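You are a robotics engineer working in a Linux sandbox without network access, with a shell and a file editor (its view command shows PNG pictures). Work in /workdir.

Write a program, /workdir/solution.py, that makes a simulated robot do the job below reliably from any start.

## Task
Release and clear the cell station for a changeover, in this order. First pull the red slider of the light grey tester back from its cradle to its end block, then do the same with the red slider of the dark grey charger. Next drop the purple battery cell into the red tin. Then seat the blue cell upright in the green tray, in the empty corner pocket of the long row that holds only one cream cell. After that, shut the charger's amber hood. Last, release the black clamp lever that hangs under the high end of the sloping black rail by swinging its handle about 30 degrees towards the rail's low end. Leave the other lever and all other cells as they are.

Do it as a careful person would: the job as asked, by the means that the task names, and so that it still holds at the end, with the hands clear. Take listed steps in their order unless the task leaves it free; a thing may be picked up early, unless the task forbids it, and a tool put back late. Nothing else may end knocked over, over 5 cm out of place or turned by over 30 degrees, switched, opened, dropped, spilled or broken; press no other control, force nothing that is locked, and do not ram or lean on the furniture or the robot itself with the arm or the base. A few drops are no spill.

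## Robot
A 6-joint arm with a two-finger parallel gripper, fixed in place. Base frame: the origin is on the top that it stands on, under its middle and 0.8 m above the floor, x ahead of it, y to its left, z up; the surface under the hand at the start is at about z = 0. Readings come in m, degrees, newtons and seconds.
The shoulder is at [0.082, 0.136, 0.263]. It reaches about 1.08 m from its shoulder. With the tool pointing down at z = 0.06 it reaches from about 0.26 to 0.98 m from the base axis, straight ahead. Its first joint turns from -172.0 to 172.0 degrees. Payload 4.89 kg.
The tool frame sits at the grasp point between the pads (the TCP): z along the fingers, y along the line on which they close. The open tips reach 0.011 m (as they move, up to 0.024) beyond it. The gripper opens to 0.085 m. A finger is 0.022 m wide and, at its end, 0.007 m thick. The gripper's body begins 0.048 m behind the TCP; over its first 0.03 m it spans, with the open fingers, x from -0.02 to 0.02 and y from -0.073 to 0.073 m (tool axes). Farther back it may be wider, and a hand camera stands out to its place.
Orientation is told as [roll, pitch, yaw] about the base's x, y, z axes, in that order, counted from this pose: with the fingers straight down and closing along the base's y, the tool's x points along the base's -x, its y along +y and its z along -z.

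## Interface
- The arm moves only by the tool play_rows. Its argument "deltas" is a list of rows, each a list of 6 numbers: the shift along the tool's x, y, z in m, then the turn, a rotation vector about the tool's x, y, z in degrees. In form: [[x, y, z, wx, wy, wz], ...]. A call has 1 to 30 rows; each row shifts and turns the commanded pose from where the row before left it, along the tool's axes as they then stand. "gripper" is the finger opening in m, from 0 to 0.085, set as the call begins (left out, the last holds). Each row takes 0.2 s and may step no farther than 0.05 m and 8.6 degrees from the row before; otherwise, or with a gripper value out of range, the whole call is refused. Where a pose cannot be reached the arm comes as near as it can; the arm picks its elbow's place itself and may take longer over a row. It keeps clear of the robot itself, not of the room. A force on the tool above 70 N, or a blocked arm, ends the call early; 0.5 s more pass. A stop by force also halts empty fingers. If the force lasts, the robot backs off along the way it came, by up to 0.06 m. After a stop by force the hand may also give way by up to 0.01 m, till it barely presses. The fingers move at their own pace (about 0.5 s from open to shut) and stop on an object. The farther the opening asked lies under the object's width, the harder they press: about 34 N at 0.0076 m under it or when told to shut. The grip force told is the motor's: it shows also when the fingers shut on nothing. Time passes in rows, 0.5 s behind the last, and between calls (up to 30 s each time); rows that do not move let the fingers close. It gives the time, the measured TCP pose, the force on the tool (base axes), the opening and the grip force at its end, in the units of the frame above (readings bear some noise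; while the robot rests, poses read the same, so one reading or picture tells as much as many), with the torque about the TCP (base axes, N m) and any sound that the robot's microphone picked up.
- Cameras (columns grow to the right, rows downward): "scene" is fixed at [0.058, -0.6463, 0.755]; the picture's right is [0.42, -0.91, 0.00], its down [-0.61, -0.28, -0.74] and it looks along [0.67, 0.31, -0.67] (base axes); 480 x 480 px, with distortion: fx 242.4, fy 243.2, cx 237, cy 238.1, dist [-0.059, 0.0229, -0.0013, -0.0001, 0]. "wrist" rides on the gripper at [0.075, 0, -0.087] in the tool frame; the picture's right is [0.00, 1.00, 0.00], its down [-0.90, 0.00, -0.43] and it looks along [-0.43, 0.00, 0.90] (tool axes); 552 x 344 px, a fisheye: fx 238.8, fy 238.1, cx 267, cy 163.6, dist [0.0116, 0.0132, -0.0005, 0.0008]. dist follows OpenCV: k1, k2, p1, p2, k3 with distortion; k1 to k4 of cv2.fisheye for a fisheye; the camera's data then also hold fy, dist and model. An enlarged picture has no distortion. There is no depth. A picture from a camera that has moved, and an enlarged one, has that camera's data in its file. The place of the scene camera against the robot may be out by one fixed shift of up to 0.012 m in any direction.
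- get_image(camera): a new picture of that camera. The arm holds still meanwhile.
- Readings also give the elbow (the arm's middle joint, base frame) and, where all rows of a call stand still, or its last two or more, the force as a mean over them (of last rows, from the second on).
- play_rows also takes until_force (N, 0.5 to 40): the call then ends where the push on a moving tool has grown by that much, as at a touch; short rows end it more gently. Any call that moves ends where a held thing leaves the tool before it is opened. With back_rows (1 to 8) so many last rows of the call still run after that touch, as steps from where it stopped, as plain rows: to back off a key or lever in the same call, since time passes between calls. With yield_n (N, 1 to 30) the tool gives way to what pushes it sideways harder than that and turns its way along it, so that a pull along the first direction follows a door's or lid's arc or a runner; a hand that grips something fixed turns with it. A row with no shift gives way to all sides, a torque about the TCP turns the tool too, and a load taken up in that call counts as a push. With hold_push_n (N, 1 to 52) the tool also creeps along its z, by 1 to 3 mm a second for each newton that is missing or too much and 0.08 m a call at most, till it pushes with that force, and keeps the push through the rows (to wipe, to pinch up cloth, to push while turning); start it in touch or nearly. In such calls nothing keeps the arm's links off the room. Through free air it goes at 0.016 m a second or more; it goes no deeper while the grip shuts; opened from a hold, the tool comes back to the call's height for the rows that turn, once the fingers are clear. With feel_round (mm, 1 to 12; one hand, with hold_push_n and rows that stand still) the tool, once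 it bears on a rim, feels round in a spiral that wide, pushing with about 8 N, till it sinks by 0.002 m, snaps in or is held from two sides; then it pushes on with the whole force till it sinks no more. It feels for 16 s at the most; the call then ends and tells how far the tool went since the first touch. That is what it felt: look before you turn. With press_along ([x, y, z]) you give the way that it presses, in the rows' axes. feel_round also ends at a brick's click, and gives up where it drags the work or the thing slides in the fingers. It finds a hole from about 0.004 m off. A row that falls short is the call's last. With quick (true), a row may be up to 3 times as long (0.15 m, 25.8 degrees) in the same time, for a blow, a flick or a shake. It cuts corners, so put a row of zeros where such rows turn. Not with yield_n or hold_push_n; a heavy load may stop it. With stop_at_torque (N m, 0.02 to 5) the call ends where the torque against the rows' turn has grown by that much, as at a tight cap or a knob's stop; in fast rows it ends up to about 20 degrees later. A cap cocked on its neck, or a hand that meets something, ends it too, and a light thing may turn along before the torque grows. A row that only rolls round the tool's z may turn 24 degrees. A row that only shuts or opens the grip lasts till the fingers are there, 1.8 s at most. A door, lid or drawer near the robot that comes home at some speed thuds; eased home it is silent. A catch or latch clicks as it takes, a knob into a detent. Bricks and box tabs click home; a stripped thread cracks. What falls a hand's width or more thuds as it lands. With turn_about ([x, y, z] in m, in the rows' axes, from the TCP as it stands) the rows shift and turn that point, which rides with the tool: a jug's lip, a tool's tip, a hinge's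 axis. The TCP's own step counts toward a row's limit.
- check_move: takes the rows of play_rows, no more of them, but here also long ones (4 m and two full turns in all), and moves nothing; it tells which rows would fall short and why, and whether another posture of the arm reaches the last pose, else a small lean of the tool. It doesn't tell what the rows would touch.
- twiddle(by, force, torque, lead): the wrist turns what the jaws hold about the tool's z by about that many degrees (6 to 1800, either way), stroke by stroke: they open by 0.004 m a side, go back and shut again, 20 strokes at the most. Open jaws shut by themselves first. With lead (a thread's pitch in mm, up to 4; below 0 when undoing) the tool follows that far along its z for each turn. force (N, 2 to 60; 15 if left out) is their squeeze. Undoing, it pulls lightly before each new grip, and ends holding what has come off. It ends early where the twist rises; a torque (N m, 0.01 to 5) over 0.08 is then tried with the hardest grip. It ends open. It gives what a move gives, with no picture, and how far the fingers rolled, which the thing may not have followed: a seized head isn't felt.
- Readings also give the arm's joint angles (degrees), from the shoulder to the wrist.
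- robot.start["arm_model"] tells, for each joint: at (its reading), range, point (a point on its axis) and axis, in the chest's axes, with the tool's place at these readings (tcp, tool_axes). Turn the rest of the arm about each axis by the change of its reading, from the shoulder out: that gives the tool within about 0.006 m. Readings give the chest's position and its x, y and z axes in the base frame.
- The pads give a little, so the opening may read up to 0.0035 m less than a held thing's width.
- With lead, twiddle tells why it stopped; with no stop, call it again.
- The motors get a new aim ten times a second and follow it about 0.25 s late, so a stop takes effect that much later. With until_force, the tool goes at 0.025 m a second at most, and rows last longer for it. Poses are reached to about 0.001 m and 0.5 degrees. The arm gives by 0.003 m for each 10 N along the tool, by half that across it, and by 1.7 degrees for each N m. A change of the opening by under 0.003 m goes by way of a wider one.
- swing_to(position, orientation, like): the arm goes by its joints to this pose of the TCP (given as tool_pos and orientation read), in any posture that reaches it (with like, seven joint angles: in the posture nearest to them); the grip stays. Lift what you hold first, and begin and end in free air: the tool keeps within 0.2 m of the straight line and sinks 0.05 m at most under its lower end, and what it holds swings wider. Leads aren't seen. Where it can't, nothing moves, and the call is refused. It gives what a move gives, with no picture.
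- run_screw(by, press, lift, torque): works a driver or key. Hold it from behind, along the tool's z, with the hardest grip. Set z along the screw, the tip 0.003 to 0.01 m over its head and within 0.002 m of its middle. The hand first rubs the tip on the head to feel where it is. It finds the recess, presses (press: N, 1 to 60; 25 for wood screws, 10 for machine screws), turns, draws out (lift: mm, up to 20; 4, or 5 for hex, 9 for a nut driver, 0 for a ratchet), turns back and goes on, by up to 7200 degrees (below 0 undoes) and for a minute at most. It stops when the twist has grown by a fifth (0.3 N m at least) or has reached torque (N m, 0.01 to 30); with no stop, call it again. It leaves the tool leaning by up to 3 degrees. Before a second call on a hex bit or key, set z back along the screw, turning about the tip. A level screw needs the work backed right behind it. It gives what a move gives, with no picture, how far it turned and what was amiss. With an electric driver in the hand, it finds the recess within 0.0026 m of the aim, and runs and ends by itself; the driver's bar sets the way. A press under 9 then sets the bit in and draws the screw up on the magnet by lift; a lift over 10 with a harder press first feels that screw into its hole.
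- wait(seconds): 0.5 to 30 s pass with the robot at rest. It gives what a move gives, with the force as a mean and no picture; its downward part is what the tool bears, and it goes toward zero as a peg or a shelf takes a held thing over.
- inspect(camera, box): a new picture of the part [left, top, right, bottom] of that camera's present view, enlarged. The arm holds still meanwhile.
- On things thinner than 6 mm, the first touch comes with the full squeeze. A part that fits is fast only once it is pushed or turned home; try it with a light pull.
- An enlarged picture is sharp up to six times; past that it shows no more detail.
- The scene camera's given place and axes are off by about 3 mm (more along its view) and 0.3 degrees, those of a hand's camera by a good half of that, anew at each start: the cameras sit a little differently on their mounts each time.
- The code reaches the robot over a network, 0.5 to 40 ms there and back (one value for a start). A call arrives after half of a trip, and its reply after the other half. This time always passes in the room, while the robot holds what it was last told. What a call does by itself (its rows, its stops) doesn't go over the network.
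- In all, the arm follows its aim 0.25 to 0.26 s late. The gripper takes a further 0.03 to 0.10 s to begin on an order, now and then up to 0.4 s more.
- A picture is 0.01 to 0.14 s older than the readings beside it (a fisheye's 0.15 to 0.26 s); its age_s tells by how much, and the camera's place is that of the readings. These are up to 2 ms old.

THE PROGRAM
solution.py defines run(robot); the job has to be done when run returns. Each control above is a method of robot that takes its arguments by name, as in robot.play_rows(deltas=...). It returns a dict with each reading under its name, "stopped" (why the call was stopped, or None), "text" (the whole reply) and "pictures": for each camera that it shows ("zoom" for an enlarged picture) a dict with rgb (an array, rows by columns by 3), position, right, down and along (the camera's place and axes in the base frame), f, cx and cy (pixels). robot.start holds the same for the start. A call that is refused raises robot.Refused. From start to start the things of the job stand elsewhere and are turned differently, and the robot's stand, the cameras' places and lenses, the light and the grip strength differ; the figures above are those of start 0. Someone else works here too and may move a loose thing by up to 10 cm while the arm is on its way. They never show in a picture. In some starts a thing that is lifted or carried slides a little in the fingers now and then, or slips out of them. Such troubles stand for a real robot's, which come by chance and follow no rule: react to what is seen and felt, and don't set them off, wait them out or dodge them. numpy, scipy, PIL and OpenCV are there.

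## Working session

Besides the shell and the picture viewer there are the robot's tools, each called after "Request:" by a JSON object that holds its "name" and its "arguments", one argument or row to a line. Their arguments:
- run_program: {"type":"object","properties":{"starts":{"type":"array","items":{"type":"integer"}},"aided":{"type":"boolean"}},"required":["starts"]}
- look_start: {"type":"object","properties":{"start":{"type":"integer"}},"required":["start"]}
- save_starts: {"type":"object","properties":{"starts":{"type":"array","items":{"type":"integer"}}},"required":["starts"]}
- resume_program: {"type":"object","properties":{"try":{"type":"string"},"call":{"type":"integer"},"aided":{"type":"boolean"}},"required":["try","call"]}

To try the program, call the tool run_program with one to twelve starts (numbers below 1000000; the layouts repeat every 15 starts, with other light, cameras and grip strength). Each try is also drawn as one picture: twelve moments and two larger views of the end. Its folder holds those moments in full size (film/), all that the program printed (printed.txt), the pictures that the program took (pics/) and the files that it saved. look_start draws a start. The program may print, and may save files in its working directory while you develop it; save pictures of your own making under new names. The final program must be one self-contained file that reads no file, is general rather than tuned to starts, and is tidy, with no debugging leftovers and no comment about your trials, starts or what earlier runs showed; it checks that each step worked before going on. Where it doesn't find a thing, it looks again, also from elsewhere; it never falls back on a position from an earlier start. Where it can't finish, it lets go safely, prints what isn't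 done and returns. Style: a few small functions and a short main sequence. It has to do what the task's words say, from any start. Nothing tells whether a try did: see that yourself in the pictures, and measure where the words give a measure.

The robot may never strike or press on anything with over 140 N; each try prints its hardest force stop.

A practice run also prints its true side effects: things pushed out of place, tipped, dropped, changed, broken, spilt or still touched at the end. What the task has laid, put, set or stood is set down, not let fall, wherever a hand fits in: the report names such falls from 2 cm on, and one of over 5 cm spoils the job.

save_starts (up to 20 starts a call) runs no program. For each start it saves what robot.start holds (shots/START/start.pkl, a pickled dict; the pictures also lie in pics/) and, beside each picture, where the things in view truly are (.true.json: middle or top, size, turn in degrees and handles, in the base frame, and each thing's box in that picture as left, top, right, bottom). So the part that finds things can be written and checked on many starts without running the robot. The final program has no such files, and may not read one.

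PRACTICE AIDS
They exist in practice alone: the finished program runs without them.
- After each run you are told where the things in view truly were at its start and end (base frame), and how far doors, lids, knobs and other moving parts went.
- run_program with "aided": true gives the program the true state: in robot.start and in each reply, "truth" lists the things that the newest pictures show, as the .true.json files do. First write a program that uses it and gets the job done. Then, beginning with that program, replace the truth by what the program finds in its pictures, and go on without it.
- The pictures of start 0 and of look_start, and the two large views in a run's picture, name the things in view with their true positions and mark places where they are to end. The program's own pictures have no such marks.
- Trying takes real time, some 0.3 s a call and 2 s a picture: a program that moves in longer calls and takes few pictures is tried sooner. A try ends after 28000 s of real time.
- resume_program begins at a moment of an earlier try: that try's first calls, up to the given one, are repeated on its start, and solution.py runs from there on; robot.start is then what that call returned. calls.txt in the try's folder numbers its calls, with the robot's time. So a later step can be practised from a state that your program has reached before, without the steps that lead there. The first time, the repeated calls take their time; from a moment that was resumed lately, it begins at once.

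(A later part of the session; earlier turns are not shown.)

Request:
{"name": "run_program", "arguments": {
  "starts": [0,2],
  "aided": true
}}

```text
start 0: the program crashed; ended at 80 s after 62 calls; force stops 0; side effects: none; picture: runs/013_start0/film.png
truly, at the start (base frame, m): red tester probe middle [0.707, -0.328, 0.056], slid to 0.013 (shut 0.0, open 0.013); red charger probe middle [0.416, -0.332, 0.056], slid to 0.013 (shut 0.0, open 0.013); purple returned cell middle [0.864, -0.483, 0.035], turned -2.0 degrees; red reject tin middle [0.761, -0.045, 0.048], turned 154.0 degrees; blue returned cell middle [0.55, -0.435, 0.035], turned 0.0 degrees; green finished tray pocket one top [0.821, -0.317, 0.003], turned 0.0 degrees; amber charger hood middle [0.377, -0.268, 0.093], turned to 80.0 degrees (shut 0.0, open 80.0); left black clamp lever middle [1.014, -0.05, 0.209], turned to -0.0 degrees (shut 0.0, open 32.0)
truly, at the end (base frame, m): red tester probe middle [0.72, -0.328, 0.056], slid to 0.0001 (shut 0.0, open 0.013); red charger probe middle [0.429, -0.332, 0.056], slid to 0.0001 (shut 0.0, open 0.013); purple returned cell middle [0.864, -0.483, 0.035], turned -2.0 degrees; red reject tin middle [0.761, -0.045, 0.048], turned 154.0 degrees; blue returned cell middle [0.55, -0.435, 0.035], turned 0.0 degrees; green finished tray pocket one top [0.821, -0.317, 0.003], turned 0.0 degrees; amber charger hood middle [0.377, -0.268, 0.093], turned to 80.0 degrees (shut 0.0, open 80.0); left black clamp lever middle [1.014, -0.05, 0.209], turned to -0.0 degrees (shut 0.0, open 32.0); charger contact pin middle [0.321, -0.332, 0.054], slid to -0.0 (shut 0.0, open 0.004); orange charge button middle [0.498, -0.33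, 0.045], slid to -0.0 (shut 0.0, open 0.003); black charge dial middle [0.478, -0.253, 0.049], turned to 0.0 degrees (shut 0.0, open 90.0); green test button middle [0.728, -0.247, 0.045], slid to -0.0 (shut 0.0, open 0.003); top left drawer middle [0.173, -0.449, -0.153], slid to 0.0 (shut 0.0, open 0.38); labelled cell middle [0.821, -0.203, 0.038], turned 63.0 degrees
truly, parts that move: red tester probe slides from 0 (shut) to 13 (open) mm: 13 at the start, 0.1 to 13 on the way, 0.1 at the end; red charger probe slides from 0 (shut) to 13 (open) mm: 13 at the start, 0.1 to 13 on the way, 0.1 at the end; amber charger hood turns from 0 (shut) to 80 (open) degrees: 80 at the start, 80 to 80 on the way, 80 at the end; left black clamp lever turns from 0 (shut) to 32 (open) degrees: -0 at the start, -0 to -0 on the way, -0 at the end; green test button slides from 0 (shut) to 3 (open) mm: -0 at the start, -0 to -0 on the way, -0 at the end; orange charge button slides from 0 (shut) to 3 (open) mm: -0 at the start, -0 to -0 on the way, -0 at the end; black charge dial turns from 0 (shut) to 90 (open) degrees: 0 at the start, 0 to 0 on the way, 0 at the end; charger contact pin slides from 0 (shut) to 4 (open) mm: -0 at the start, -0 to -0 on the way, -0 at the end
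Traceback (most recent call last):
  File "solution.py", line 865, in run
    _run(_Spy(robot))
    ~~~~^^^^^^^^^^^^^
  File "solution.py", line 779, in run
    step(hand)
    ~~~~^^^^^^
  File "solution.py", line 769, in <lambda>
    ("drop the purple cell into the tin", lambda hand: deliver(hand, "purple cell", put_in_tin, is_in_tin)),
                                                       ~~~~~~~^^^^^^^^^^^^^^^^^^^^^^^^^^^^^^^^^^^^^^^^^^^^
  File "solution.py", line 681, in deliver
    pick_up(hand, name)
    ~~~~~~~^^^^^^^^^^^^
  File "solution.py", line 820, in g
    r = f(*a, **k); show(r, *a); return r
  File "solution.py", line 568, in pick_up
    cell, (outside, (pos, _)), _ = close_in(hand, name, plan, 0.09, {"purple cell", "blue cell"} - {name})
                                   ~~~~~~~~^^^^^^^^^^^^^^^^^^^^^^^^^^^^^^^^^^^^^^^^^^^^^^^^^^^^^^^^^^^^^^^
  File "solution.py", line 524, in close_in
    way = plan(found)
  File "solution.py", line 563, in plan
    return hand.choose([way_to(cell[:3] + 0.029 * UP, rot, 0.07) for rot in hand.all_round(cell, (0, 20, 35, -20))])
                                                                            ~~~~~~~~~~~~~~^^^^^^^^^^^^^^^^^^^^^^^^
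  File "solution.py", line 314, in all_round
    return [facing(self.ahead(point) + twist, lean) for twist in range(-150, 151, 15) for lean in leans]
                   ~~~~~~~~~~^^^^^^^
  File "solution.py", line 308, in ahead
    return bearing(pos - self.base) - np.degrees(np.arcsin(min(1, 0.134 / apart(pos, self.base))))
                   ~~~~^~~~~~~~~~~
ValueError: operands could not be broadcast together with shapes (5,) (3,)

start 2: the program crashed; ended at 83 s after 65 calls; force stops 0; side effects: none; picture: runs/013_start2/film.png
truly, at the start (base frame, m): red tester probe middle [0.268, -0.732, 0.056], slid to 0.013 (shut 0.0, open 0.013); red charger probe middle [0.06, -0.529, 0.056], slid to 0.013 (shut 0.0, open 0.013); purple returned cell middle [-0.064, -0.746, 0.035], turned -90.0 degrees; red reject tin middle [0.395, -0.517, 0.048], turned -176.0 degrees; blue returned cell middle [0.09, -0.688, 0.035], turned -45.0 degrees; green finished tray pocket one top [0.365, -0.796, 0.003], turned -45.0 degrees; amber charger hood middle [0.077, -0.456, 0.093], turned to 80.0 degrees (shut 0.0, open 80.0); left black clamp lever middle [0.682, -0.752, 0.209], turned to -0.0 degrees (shut 0.0, open 32.0)
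truly, at the end (base frame, m): red tester probe middle [0.278, -0.741, 0.056], slid to 0.0 (shut 0.0, open 0.013); red charger probe middle [0.069, -0.538, 0.056], slid to 0.0 (shut 0.0, open 0.013); purple returned cell middle [-0.064, -0.746, 0.035], turned -90.0 degrees; red reject tin middle [0.395, -0.517, 0.048], turned -176.0 degrees; blue returned cell middle [0.09, -0.688, 0.035], turned -45.0 degrees; green finished tray pocket one top [0.365, -0.796, 0.003], turned -45.0 degrees; amber charger hood middle [0.077, -0.456, 0.093], turned to 80.0 degrees (shut 0.0, open 80.0); left black clamp lever middle [0.682, -0.752, 0.209], turned to -0.0 degrees (shut 0.0, open 32.0); charger contact pin middle [-0.008, -0.462, 0.054], slid to -0.0 (shut 0.0, open 0.004); orange charge button middle [0.119, -0.585, 0.045], slid to -0.0 (shut 0.0, open 0.003); black charge dial middle [0.159, -0.517, 0.049], turned to 0.0 degrees (shut 0.0, open 90.0); green test button middle [0.34, -0.689, 0.045], slid to -0.0 (shut 0.0, open 0.003)
truly, parts that move: red tester probe slides from 0 (shut) to 13 (open) mm: 13 at the start, 0 to 13 on the way, 0 at the end; red charger probe slides from 0 (shut) to 13 (open) mm: 13 at the start, 0 to 13 on the way, 0 at the end; amber charger hood turns from 0 (shut) to 80 (open) degrees: 80 at the start, 80 to 80 on the way, 80 at the end; left black clamp lever turns from 0 (shut) to 32 (open) degrees: -0 at the start, -0 to -0 on the way, -0 at the end; green test button slides from 0 (shut) to 3 (open) mm: -0 at the start, -0 to -0 on the way, -0 at the end; tester contact pin slides from 0 (shut) to 4 (open) mm: -0 at the start, -0 to -0 on the way, -0 at the end; orange charge button slides from 0 (shut) to 3 (open) mm: -0 at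 the start, -0 to -0 on the way, -0 at the end; black charge dial turns from 0 (shut) to 90 (open) degrees: 0 at the start, 0 to 0 on the way, 0 at the end
Traceback (most recent call last):
  File "solution.py", line 865, in run
    _run(_Spy(robot))
    ~~~~^^^^^^^^^^^^^
  File "solution.py", line 779, in run
    step(hand)
    ~~~~^^^^^^
  File "solution.py", line 769, in <lambda>
    ("drop the purple cell into the tin", lambda hand: deliver(hand, "purple cell", put_in_tin, is_in_tin)),
                                                       ~~~~~~~^^^^^^^^^^^^^^^^^^^^^^^^^^^^^^^^^^^^^^^^^^^^
  File "solution.py", line 681, in deliver
    pick_up(hand, name)
    ~~~~~~~^^^^^^^^^^^^
  File "solution.py", line 820, in g
    r = f(*a, **k); show(r, *a); return r
  File "solution.py", line 568, in pick_up
    cell, (outside, (pos, _)), _ = close_in(hand, name, plan, 0.09, {"purple cell", "blue cell"} - {name})
                                   ~~~~~~~~^^^^^^^^^^^^^^^^^^^^^^^^^^^^^^^^^^^^^^^^^^^^^^^^^^^^^^^^^^^^^^^
  File "solution.py", line 524, in close_in
    way = plan(found)
  File "solution.py", line 563, in plan
    return hand.choose([way_to(cell[:3] + 0.029 * UP, rot, 0.07) for rot in hand.all_round(cell, (0, 20, 35, -20))])
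                                                                            ~~~~~~~~~~~~~~^^^^^^^^^^^^^^^^^^^^^^^^
  File "solution.py", line 314, in all_round
    return [facing(self.ahead(point) + twist, lean) for twist in range(-150, 151, 15) for lean in leans]
                   ~~~~~~~~~~^^^^^^^
  File "solution.py", line 308, in ahead
    return bearing(pos - self.base) - np.degrees(np.arcsin(min(1, 0.134 / apart(pos, self.base))))
                   ~~~~^~~~~~~~~~~
ValueError: operands could not be broadcast together with shapes (5,) (3,)
```

```bash
cd /workdir/dev; cat mk.sh; cat p1.py p2.py
```

```text
#!/bin/bash
cd /workdir/dev; cat p1.py p2.py p3.py p4.py p5.py "$@" > ../solution.py; python3 -m pyflakes ../solution.py 2>/dev/null; python3 -c "import ast;ast.parse(open('../solution.py').read())"; wc -l ../solution.py
"""Releases and clears the cell station: two sliders, two cells, the hood and the clamp lever.

Lengths are in m, angles in degrees. Once the station is found, all places are told in its frame: the origin
lies on the bench under the tester's slider, x is the way the sliders are pulled, y points to the back.
"""
from contextlib import suppress
from itertools import permutations, product

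import cv2
import numpy as np
from scipy.ndimage import map_coordinates
from scipy.optimize import least_squares
from scipy.spatial.transform import Rotation

X, Y, UP = np.eye(3)
FINGERS_DOWN = np.diag([-1.0, 1.0, -1.0])
TIP = 0.022  # from the TCP to the ends of the shut fingers
WRIST = 0.26  # from the TCP back to the middle of the wrist
OPEN = 0.042  # the opening that goes round a knob or a cell

# Hue, its tolerance and the least saturation.
COLOURS = {"red": (2, 15, 0.33), "orange": (26, 10, 0.4), "green": (135, 25, 0.25),
           "blue": (197, 24, 0.21), "purple": (312, 32, 0.09)}

# The build of the equipment.
SLIDERS = {"tester": np.array([0, 0, 0.056]), "charger": np.array([-0.291, -0.004, 0.056])}
BUTTONS = {"orange": np.array([-0.209, -0.002, 0.047]), "green": np.array([0.021, 0.081, 0.047])}
HOOD_HINGE, LEVER_HUB = np.array([-0.331, 0.040, 0.045]), np.array([0.305, 0.280, 0.23])
SLIDER_SIZE, SLIDER_TRAVEL, KNOB_HEIGHT = (0.0195, 0.0255, 0.019), 0.013, 0.076
CELL_RADIUS, CELL_LENGTH, TIN_RADIUS, TIN_HEIGHT = 0.0105, 0.07, 0.057, 0.095
TRAY_SIZE, TRAY_TOP = (0.079, 0.155, 0.026), 0.026
POCKET_PITCH, POCKET_RADIUS, POCKET_FLOOR = 0.038, 0.012, 0.003
FIXTURES = {  # two opposite corners of each
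    "bench": [(-2, -2, -1), (2, 2, 0)],
    "tester": [(-0.13, -0.04, 0), (0.045, 0.11, 0.047)], "tester cradle": [(-0.11, -0.015, 0), (0.03, 0.015, 0.066)],
    "charger": [(-0.42, -0.04, 0), (-0.18, 0.115, 0.05)], "charger cradle": [(-0.4, -0.02, 0), (-0.26, 0.01, 0.066)],
    "hood": [(-0.42, 0.035, 0), (-0.245, 0.105, 0.147)], "feed and panel": [(0.19, -0.02, 0), (0.7, 0.17, 0.08)],
    "pillar": [(0.138, 0.276, 0), (0.265, 0.404, 0.45)], "rail": [(0.16, 0.29, 0.24), (0.8, 0.42, 0.45)],
    "post": [(-0.127, 0.517, 0), (-0.078, 0.6, 1.2)], "post foot": [(-0.125, 0.39, 0), (0.02, 0.7, 0.04)],
    "cable": [(0.12, 0.29, 0.224), (0.25, 0.305, 0.236)], "cable bend": [(0.086, 0.3, 0.205), (0.125, 0.335, 0.234)],
    "cable fall": [(0.088, 0.33, 0.07), (0.13, 0.415, 0.215)], "cable end": [(0.05, 0.4, 0), (0.11, 0.46, 0.08)],
    "cabinet": [(-0.6, 0.587, 0), (-0.227, 0.9, 0.5)]}
# The middles of the parts of the bench that are searched for loose things.
ZONES = np.array([(-0.15, -0.13, 0), (0.12, -0.08, 0), (-0.15, 0.24, 0), (0.05, 0.14, 0), (-0.35, -0.1, 0), (-0.33, 0.2, 0)])


class Unfinished(Exception):
    """A step cannot be done."""


class Slipped(Exception):
    """The cell has left the fingers."""


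# ---- Geometry

def unit(v):
    return np.asarray(v, float) / np.linalg.norm(v)


def apart(a, b):
    """The level distance between two places."""
    return np.hypot(a[0] - b[0], a[1] - b[1])


def wrap(angle):
    return (angle + 180) % 360 - 180


def bearing(v):
    return np.degrees(np.arctan2(v[1], v[0]))


def turn(axes, angles):
    return Rotation.from_euler(axes, angles, degrees=True).as_matrix()


def facing(heading, lean=0.0, roll=0.0):
    """The tool's axes: fingers down, then leaned towards the heading and rolled about it."""
    return turn("yxz", [-lean, roll, heading]) @ FINGERS_DOWN


def way_to(pos, rot, behind=0.0, above=0.0):
    """A pose to set out from, behind or above a goal, and that goal."""
    return [(pos - behind * rot[:, 2] + above * UP, rot), (pos, rot)]


def hood_handle(angle):
    return HOOD_HINGE + turn("x", -angle) @ [0, -0.0916, 0.0273]


def lever_tip(angle):
    return LEVER_HUB + turn("y", -angle) @ [0.004, -0.014, -0.0725]


def ring(radius, z=0.0):
    angles = np.linspace(0, 2 * np.pi, 32, endpoint=False)
    return np.c_[radius * np.cos(angles), radius * np.sin(angles), np.full(32, z)]


def block(size):
    return np.array(list(product((-0.5, 0.5), repeat=3))) * size


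def placed(points, pose):
    """A shape's points at a pose: x, y, z, the bearing and the tilt from upright."""
    return points @ turn("yz", [pose[4], pose[3]]).T + pose[:3]


CELL = np.r_[ring(CELL_RADIUS, -CELL_LENGTH / 2), ring(CELL_RADIUS, CELL_LENGTH / 2)]
TIN = np.r_[ring(TIN_RADIUS, TIN_HEIGHT), ring(0.95 * TIN_RADIUS, 0.5 * TIN_HEIGHT)]  # the part above its label
TRAY = block(TRAY_SIZE) + TRAY_TOP / 2 * UP
POCKETS = np.array([[(x * POCKET_PITCH, y * POCKET_PITCH, TRAY_TOP) for y in (-1.5, -0.5, 0.5, 1.5)] for x in (-0.5, 0.5)])


# ---- Seeing

def project(view, points):
    x, y, z = np.moveaxis((points - view["position"]) @ view["axes"], -1, 0)
    off = np.hypot(x, y) + 1e-9
    scale = np.arctan2(off, z) / off if view.get("model") == "fisheye" else 1 / np.maximum(z, 1e-3)
    return np.stack([view["cx"] + view["f"] * scale * x, view["cy"] + view["f"] * scale * y], -1)


def at_height(view, pixel, z):
    ray = view["axes"] @ [pixel[0] - view["cx"], pixel[1] - view["cy"], view["f"]]
    return view["position"] + ray * (z - view["position"][2]) / min(ray[2], -1e-3)


def sample(image, view, points):
    u, v = np.moveaxis(project(view, points), -1, 0)
    return map_coordinates(image, [v, u], output=float, order=1)


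def in_frame(view, origin, axes):
    return {**view, "position": (view["position"] - origin) @ axes, "axes": axes.T @ view["axes"]}


def white_balance(rgb):
    """The gains that make a picture's light greys neutral."""
    pixels = rgb.reshape(-1, 3).astype(float)
    top = pixels.max(1)
    grey = np.median(pixels[(top >= np.percentile(top, 40)) & (pixels.min(1) >= 0.75 * top)], axis=0)
    return grey.mean() / grey


def mask(view, colour):
    hue, tolerance, least = COLOURS[colour]
    h, s, v = cv2.split(cv2.cvtColor(view["rgb"], cv2.COLOR_RGB2HSV))
    return np.uint8((abs(wrap(h - hue)) < tolerance) & (s > least) & (s * v > 0.2 * least * np.percentile(v, 90)))


def patches(view, colour, z, smallest, largest):
    """The outline and the place (at height z) of each whole patch of a colour whose width lies within the bounds."""
    solid = cv2.morphologyEx(mask(view, colour), cv2.MORPH_OPEN, np.ones((3, 3)))
    solid = cv2.morphologyEx(solid, cv2.MORPH_CLOSE, np.ones((5, 5)))
    for contour in cv2.findContours(solid, cv2.RETR_EXTERNAL, cv2.CHAIN_APPROX_NONE)[0]:
        middle, radius = cv2.minEnclosingCircle(contour)
        place = at_height(view, middle, z)
        distance = np.linalg.norm(place - view["position"])
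        whole = contour.min() > 1 and (contour.max(0) < np.array(solid.shape[::-1]) - 2).all()
        if whole and distance < 2 and smallest < 2 * radius * distance / view["f"] < largest:
            yield contour[:, 0], place


def fit(view, outline, shape, guess, spread):
    """Lays a shape's silhouette over an outline; spread tells how free each number of the pose is.

    Gives the misfit (in mm, less in a coarse picture) and the pose.
    """
    ways = ring(1)[:, :2].T
    seen = (outline @ ways).max(0)
    guess, spread = np.array(guess, float), np.array(spread, float)
    mm = 1000 * np.linalg.norm(guess[:3] - view["position"]) / view["f"]

    def gaps(change):
        return mm * ((project(view, placed(shape, guess + change * spread)) @ ways).max(0) - seen)

    def errors(change):
        gap = gaps(change)
        return np.r_[gap / (0.25 + gap ** 2) ** 0.25, change]

    change = least_squares(errors, np.zeros(5), method="lm", max_nfev=300).x
    return (abs(gaps(change)).mean() + (change ** 2).sum() / 64) / (1 + mm), guess + change * spread


def best_fit(fits, limit):
    misfit, pose = min(fits, key=lambda f: f[0], default=(limit, None))
    return pose if misfit < limit else None


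def see_slider(view, near):
    return best_fit((fit(view, outline, block(SLIDER_SIZE), [*place, 0, 0], [0.1, 0.1, 1e-5, 1, 0.01])
                     for outline, place in patches(view, "red", near[2], 0.02, 0.05) if apart(place, near) < 0.035), 2)


def see_cell(view, colour):
    """The pose of a cell that stands on the bench or lies anywhere."""
    fits = []
    for outline, place in patches(view, colour, CELL_LENGTH / 2, 0.015, 0.095):
        fits.append(fit(view, outline, CELL, [*place, 0, 0], [0.1, 0.1, 2e-4, 0.01, 0.01]))
        low = at_height(view, project(view, place), CELL_RADIUS)
        for way in (0, 60, 120):
            misfit, pose = fit(view, outline, CELL, [*low, way, 90], [0.1, 0.1, 0.01, 100, 2])
            fits.append((1.2 * misfit + 0.2, pose))
    return best_fit(fits, 1.8)


def see_tin(view):
    return best_fit((fit(view, outline, TIN, [*place[:2], 0, 0, 0], [0.1, 0.1, 2e-4, 0.01, 0.01])
                     for outline, place in patches(view, "red", 0.8 * TIN_HEIGHT, 0.09, 0.2)), 8)


def see_tray(view):
    return best_fit((fit(view, outline, TRAY, [*place[:2], 0, way, 0], [0.1, 0.1, 1e-5, 100, 0.01])
                     for outline, place in patches(view, "green", TRAY_TOP, 0.12, 0.25) for way in (0, 60, 120)), 5)


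def see_empty(view, tray):
    """Which pockets, by long row, show the tray's green."""
    return sample(mask(view, "green"), view, placed(POCKETS, tray)[:, :, None] + ring(0.006)).mean(-1) > 0.5


def see_rim(view, tray, pocket):
    """Places a pocket exactly, by the dark rims of it and its neighbours."""
    near = np.array([p for p in placed(POCKETS, tray).reshape(-1, 3) if apart(p, pocket) < 1.5 * POCKET_PITCH])
    inner, outer = ((near[:, None] + ring(POCKET_RADIUS + d)).reshape(-1, 3) for d in (-0.0006, 0.0006))
    shifts = np.array(list(product(np.linspace(-0.006, 0.006, 49), np.linspace(-0.006, 0.006, 49), [0])))[:, None]
    green, light = mask(view, "green"), np.log(view["rgb"][..., 1] + 0.02)
    step = np.clip(sample(light, view, outer + shifts) - sample(light, view, inner + shifts), -0.3, 0.3)
    return pocket + shifts[(step * sample(green, view, outer + shifts)).sum(1).argmax(), 0]


def rod_contrast(view, start, end, radius):
    """How much darker the picture is along a rod than on both sides of it."""
    side = radius * unit(np.cross(end - start, start - view["position"]))
    lines = np.linspace(start, end, 15) + np.multiply.outer([-1.5, 1.5, -0.6, 0, 0.6], side)[:, None]
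    light = np.log(sample(view["rgb"][..., 1], view, lines) + 0.04)
    return light[:2].mean(1).min() - light[2:].mean()


def see_hood(view):
    """The angle by which the hood stands open, or None."""
    contrast, angle = max((rod_contrast(view, hood_handle(a) - 0.018 * X, hood_handle(a) + 0.018 * X, 0.0052), a)
                          for a in range(-10, 100))
    return angle if contrast > 0.3 else None


def see_lever(views):
    """The lever's angle and its hub's shift along the rail, or None."""
    def contrast(angle, shift):
        tip = lever_tip(angle) + shift * X
        return np.mean([rod_contrast(view, tip + 0.75 * (LEVER_HUB - lever_tip(angle)), tip, 0.0048) for view in views])

    best = max(product(range(-10, 46, 2), np.linspace(-0.012, 0.012, 25)), key=lambda pose: contrast(*pose))
    return best if contrast(*best) > 0.2 else None


LOOSE = {"purple cell": (CELL, lambda view: see_cell(view, "purple")), "tin": (TIN, see_tin),
         "blue cell": (CELL, lambda view: see_cell(view, "blue")), "tray": (TRAY * [1, 1, 2.8], see_tray)}
```

```bash
cd /workdir/dev; cat p3.py p4.py
```

```text
# ---- The hand

class Hand:
    """The gripper with the cameras, and what it knows of the things round it."""

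    def __init__(self, robot):
        self.robot, self.origin, self.axes = robot, np.zeros(3), np.eye(3)
        self.base = np.array(robot.start["arm_model"]["point"][0])
        self.obstacles, self.seen = dict(FIXTURES), {}
        self.held = None  # the pose of the held cell in the tool's frame
        self.taken_at = None  # the hand's pose when it took that cell
        self.read(robot.start)
        self.aim = self.pos, self.rot
        self.lenses = {name: {**p, "axes": np.c_[p["right"], p["down"], p["along"]], "gains": white_balance(p["rgb"])}
                       for name, p in robot.start["pictures"].items()}
        self.lenses["wrist"] = in_frame(self.lenses["wrist"], self.pos, self.rot)
        self.mount_error = np.zeros(3)

    def read(self, reply):
        self.pos = (reply["tool_pos"] - self.origin) @ self.axes
        self.rot = self.axes.T @ turn("xyz", reply["orientation"]) @ FINGERS_DOWN
        self.gap = reply["finger_gap"]

    def shift_frame(self, origin, axes):
        self.origin, self.axes = self.origin + self.axes @ origin, self.axes @ axes
        self.base = (self.base - origin) @ axes
        (self.pos, self.rot), self.aim = (((p - origin) @ axes, axes.T @ r) for p, r in ((self.pos, self.rot), self.aim))

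    def look(self, point, radius, camera="wrist"):
        """An enlarged picture of what lies round a point."""
        lens = self.lenses[camera]
        target = (point - self.pos) @ self.rot if camera == "wrist" else self.origin + self.axes @ point
        size = np.array(lens["rgb"].shape[1::-1])
        half = np.clip(lens["f"] * radius / np.linalg.norm(target - lens["position"]), 40, size.min() / 2)
        middle = np.clip(project(lens, target), half, size - half)
        box = [int(v) for v in (*(middle - half), *(middle + half))]
        p = self.robot.inspect(camera=camera, box=box)["pictures"]["zoom"]
        view = in_frame({**p, "axes": np.c_[p["right"], p["down"], p["along"]]}, self.origin, self.axes)
        view["rgb"] = cv2.GaussianBlur(np.float32(p["rgb"] * lens["gains"] / 255), (0, 0), 1.2)
        if camera == "wrist":
            view["position"] -= self.rot @ self.mount_error
        return view

    def ahead(self, pos):
        """The heading at which the wrist is untwisted."""
        return bearing(pos - self.base) - np.degrees(np.arcsin(min(1, 0.134 / apart(pos, self.base))))

    def twist(self, pos, rot):
        return wrap(bearing(rot[:, 1]) - 90 - self.ahead(pos))

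    def all_round(self, point, leans):
        return [facing(self.ahead(point) + twist, lean) for twist in range(-150, 151, 15) for lean in leans]

    def faces(self, rot):
        return Rotation.from_matrix(self.rot.T @ rot).magnitude() < np.radians(5)

    def between(self, start, end, share):
        """A pose on the line between two; the wrist turns the way that keeps it off its stops."""
        (p0, r0), (p1, r1) = start, end
        h0, h1 = (self.ahead(p) + self.twist(p, r) for p, r in (start, end))
        level = turn("z", -h0) @ r0
        tilt = Rotation.from_matrix(level.T @ turn("z", -h1) @ r1).as_rotvec()
        return p0 + share * (p1 - p0), turn("z", h0 + share * (h1 - h0)) @ level @ Rotation.from_rotvec(share * tilt).as_matrix()

    def path(self, start, end, step=0.04, angle=7):
        """Poses from one to another, eased at both ends."""
        turning = 8 * Rotation.from_matrix(start[1].T @ self.between(start, end, 1 / 8)[1]).magnitude()
        count = max(np.linalg.norm(end[0] - start[0]) / step, 1.15 * np.degrees(turning) / angle)
        pace = np.r_[0.3, 0.7, np.ones(int(count)), 0.6, 0.2]
        return [self.between(start, end, share) for share in np.cumsum(pace) / pace.sum()]

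    def rows(self, poses):
        return [np.r_[(p1 - p0) @ r0, Rotation.from_matrix(r0.T @ r1).as_rotvec(degrees=True)].tolist()
                for (p0, r0), (p1, r1) in zip([self.aim, *poses], poses)]

    def follow(self, poses, **options):
        """Goes through the poses, as far as the arm gets. Tells whether something stopped it."""
        for first in range(0, len(poses), 30):
            part = poses[first:first + 30]
            reply = self.robot.play_rows(deltas=self.rows(part), **options)
            self.read(self.robot.wait(seconds=0.5) if self.held is not None and reply["stopped"] else reply)
            astray = reply["stopped"] or np.linalg.norm(self.pos - part[-1][0]) > 0.008
            self.aim = self.between(part[-1], (self.pos, self.rot), 1 if astray else 0.25)
            if self.held is not None and self.gap < CELL_RADIUS:
                self.held = None
                raise Slipped
            if astray:
                break
        return bool(reply["stopped"])

    def move(self, pos, rot=None):
        goal = pos, self.aim[1] if rot is None else rot
        for _ in range(3):
            if self.follow(self.path(self.aim, goal)):
                raise Unfinished("the hand was stopped on its way")
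            if np.linalg.norm(self.pos - pos) < 0.008:
                return
        raise Unfinished("a place is out of reach")

    def feel(self, pos, force=5, step=0.005):
        """Goes slowly towards a place. Tells whether a touch ended the move."""
        return self.follow(self.path(self.aim, (pos, self.aim[1]), step), until_force=force)

    def grip(self, gap):
        if gap > 0:
            self.held = None
        self.follow([self.aim], gripper=gap)

    def back_off(self, distance):
        self.move(self.aim[0] - distance * self.rot[:, 2])

    def avoid(self, name, points):
        self.obstacles[name] = [points.min(0) * [1, 1, 0], points.max(0)]

    def clearances(self, pos, rot, gap):
        """The distances from the obstacles to balls that stand for the hand, its load and the wrist."""
        balls = [(0, side * (gap / 2 + out), z, radius) for side in (-1, 1)
                 for out, z, radius in ((0, 0.01, 0.01), (0.008, -0.018, 0.014), (0.018, -0.05, 0.022))]
        balls += [(0, 0, -0.1, 0.042), (0, 0, -0.15, 0.042), (0, 0, -0.24, 0.055),
                  (0.083, 0, -0.1, 0.026), (-0.04, 0, -0.11, 0.022)]
        across = turn("z", self.ahead(pos - WRIST * rot[:, 2]))[:, 1] @ rot
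        joint = 0.1 * unit(np.cross(across, UP)) - WRIST * UP
        balls += [(*joint, 0.055), (*(joint - 0.134 * across), 0.06)]
        if self.held is not None:
            balls += [(*p, CELL_RADIUS) for p in placed(np.outer([-0.025, 0, 0.025], UP), self.held)]
        balls, boxes = np.array(balls), np.array(list(self.obstacles.values()))
        middles = (pos + balls[:, :3] @ rot.T)[:, None]
        return np.linalg.norm(middles - np.clip(middles, boxes[:, 0], boxes[:, 1]), axis=2) - balls[:, 3:]

    def reaches(self, poses):
        rows = self.rows(self.path(self.aim, poses[0], 0.5, 90) + poses[1:])
        return "every row is in reach" in self.robot.check_move(deltas=rows)["text"]

    def choose(self, ways, gap=OPEN):
        """Of several ways, the roomiest and easiest that the arm reaches, or None."""
        def cost(way):
            (start, _), (pos, rot) = way
            room = np.min([self.clearances(p, rot, gap) for p in np.linspace(start, pos, 6)], axis=0)
            if room.min() < -0.002 or abs(self.twist(pos, rot)) > 160:
                return np.inf
            stretch = max(0, apart(pos - WRIST * rot[:, 2], self.base) - 0.78)
            return ((np.maximum(0.02 - room, 0) / 0.01) ** 2).sum() + (stretch / 0.04) ** 2 \
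                + 5 * (1 + rot[2, 2]) + (self.twist(pos, rot) / 120) ** 2 - 0.4 * self.faces(rot)

        ranked = sorted((cost(way), index) for index, way in enumerate(ways))
        return next((ways[index] for price, index in ranked if price < np.inf and self.reaches(ways[index])), None)

    def travel(self, pos, rot):
        """Goes up, across and down, no higher than the obstacles ask for."""
        ends = [self.aim, (pos, rot)]
        margin = np.minimum(0.025, np.minimum(*(self.clearances(p, r, self.gap) for p, r in ends)) - 0.003)
        for height in (0 if apart(pos, self.pos) < 0.04 else 0.175, 0.175, 0.2, 0.235):
            way = [(p + max(0, height - p[2]) * UP, r) for p, r in ends]
            if all((self.clearances(p, r, self.gap) > margin).all() for p, r in self.path(*way, 0.02)):
                break
        for p, r in way:
            if min(np.linalg.norm(p - self.aim[0]), np.linalg.norm(p - pos)) > 0.005:
                self.move(p, r)
        self.move(pos, rot)


# ---- Finding

def needed(found, lack):
    if found is None:
        raise Unfinished(lack)
    return found


def frame_of(tester, charger):
    return tester * [1, 1, 0], turn("z", bearing(charger - tester) - bearing(SLIDERS["charger"]))


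def draw_in(hand, rise):
    """Takes the hand towards the robot's base, where there is room to turn."""
    inwards = unit((hand.base - hand.pos) * [1, 1, 0])
    hand.move(hand.pos + np.clip(apart(hand.pos, hand.base) - 0.35, 0, 0.1) * inwards + rise * UP)


def spot_station(hand):
    """The station's rough frame: two red sliders, told apart by the buttons on their housings."""
    spots = {colour: [] for colour in ("red", *BUTTONS)}
    for _ in range(3):
        for camera, side in product(("scene", "wrist"), (-30, 0, -65, 35, 70)):
            view = hand.look(turn("z", side) @ [0.65, 0, 0], 0.35, camera)
            for colour, found in spots.items():
                found += [place for _, place in patches(view, colour, 0.056 if colour == "red" else 0.047, 0.008, 0.05)]
            for tester, charger in permutations(spots["red"], 2):
                origin, axes = frame_of(tester, charger)
                if apart(origin + axes @ SLIDERS["charger"], charger) < 0.02 and all(
                        any(apart(origin + axes @ place, spot) < 0.02 for spot in spots[colour])
                        for colour, place in BUTTONS.items()):
                    return origin, axes
        draw_in(hand, 0.06)
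    raise Unfinished("the tester and the charger are not to be seen")


def sight_slider(hand, name, twists=range(-150, 151, 15)):
    """A slider's place, seen from straight above it or, failing that, aslant."""
    home = SLIDERS[name]
    for lean in (-20, -8, 5):
        turns = [facing(hand.ahead(home) + twist, lean) for twist in twists]
        way = hand.choose([way_to(home - 0.12 * rot[:, 2], rot) for rot in turns], hand.gap)
        if way is not None:
            hand.travel(*way[0])
            slider = see_slider(hand.look(home, 0.05), home)
            if slider is not None:
                return slider[:3]
    raise Unfinished(f"the {name}'s slider is not to be seen")


def observe(hand, name, view):
    """Looks for a loose thing in a picture and notes where it is."""
    shape, see = LOOSE[name]
    pose = see(view)
    if pose is not None:
        hand.seen[name] = pose
        hand.avoid(name, placed(shape, pose))
    return pose


def survey(hand):
    """Notes the loose things that the scene camera shows."""
    for zone in ZONES[:3]:
        view = hand.look(zone, 0.26, "scene")
        for name in LOOSE.keys() - hand.seen.keys():
            observe(hand, name, view)


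def find_station(hand):
    """Sets the station's frame. Two looks at one slider from different sides also tell the wrist camera's error."""
    hand.shift_frame(*spot_station(hand))
    survey(hand)
    draw_in(hand, 0)
    (first, before), (second, after) = ((sight_slider(hand, "tester", [twist]), hand.rot) for twist in (80, -80))
    hand.mount_error[:2] = np.linalg.solve((before - after)[:2, :2], (first - second)[:2])
    hand.shift_frame(*frame_of(second - after @ hand.mount_error, sight_slider(hand, "charger")))


def search(hand, name):
    """Sightings of a loose thing, zone by zone from where it last was: by the scene camera, and from above."""
    zones = sorted(ZONES, key=lambda zone: apart(zone, hand.seen.get(name, hand.pos)))
    for camera, zone in [("scene", zones[0]), *product(("wrist", "scene"), zones)]:
        if camera == "wrist":
            way = hand.choose([way_to(zone + 0.25 * UP, rot) for rot in hand.all_round(zone, (0, 20))], hand.gap)
            if way is None:
                continue
            hand.travel(*way[0])
        if observe(hand, name, hand.look(zone, 0.26, camera)) is not None:
            yield hand.seen[name]


def close_in(hand, name, plan, radius, beside=()):
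    """Follows a loose thing till it is seen from the start of the way that plan gives for it.

    Gives the thing's pose, that way and the last picture.
    """
    sightings, found, view = search(hand, name), hand.seen.get(name), None
    for _ in range(12):
        if found is None:
            found, view = needed(next(sightings, None), f"the {name} is not to be seen within reach"), None
        way = plan(found)
        if way is None:
            found = None
        elif view is not None and np.linalg.norm(way[0][0] - hand.pos) < 0.01 and hand.faces(way[0][1]):
            return found, way, view
        else:
            hand.travel(*way[0])
            view = hand.look(placed(LOOSE[name][0], found).mean(0), radius)
            for other in beside:
                observe(hand, other, view)
            found = observe(hand, name, view)
    raise Unfinished(f"the {name} cannot be reached")
```

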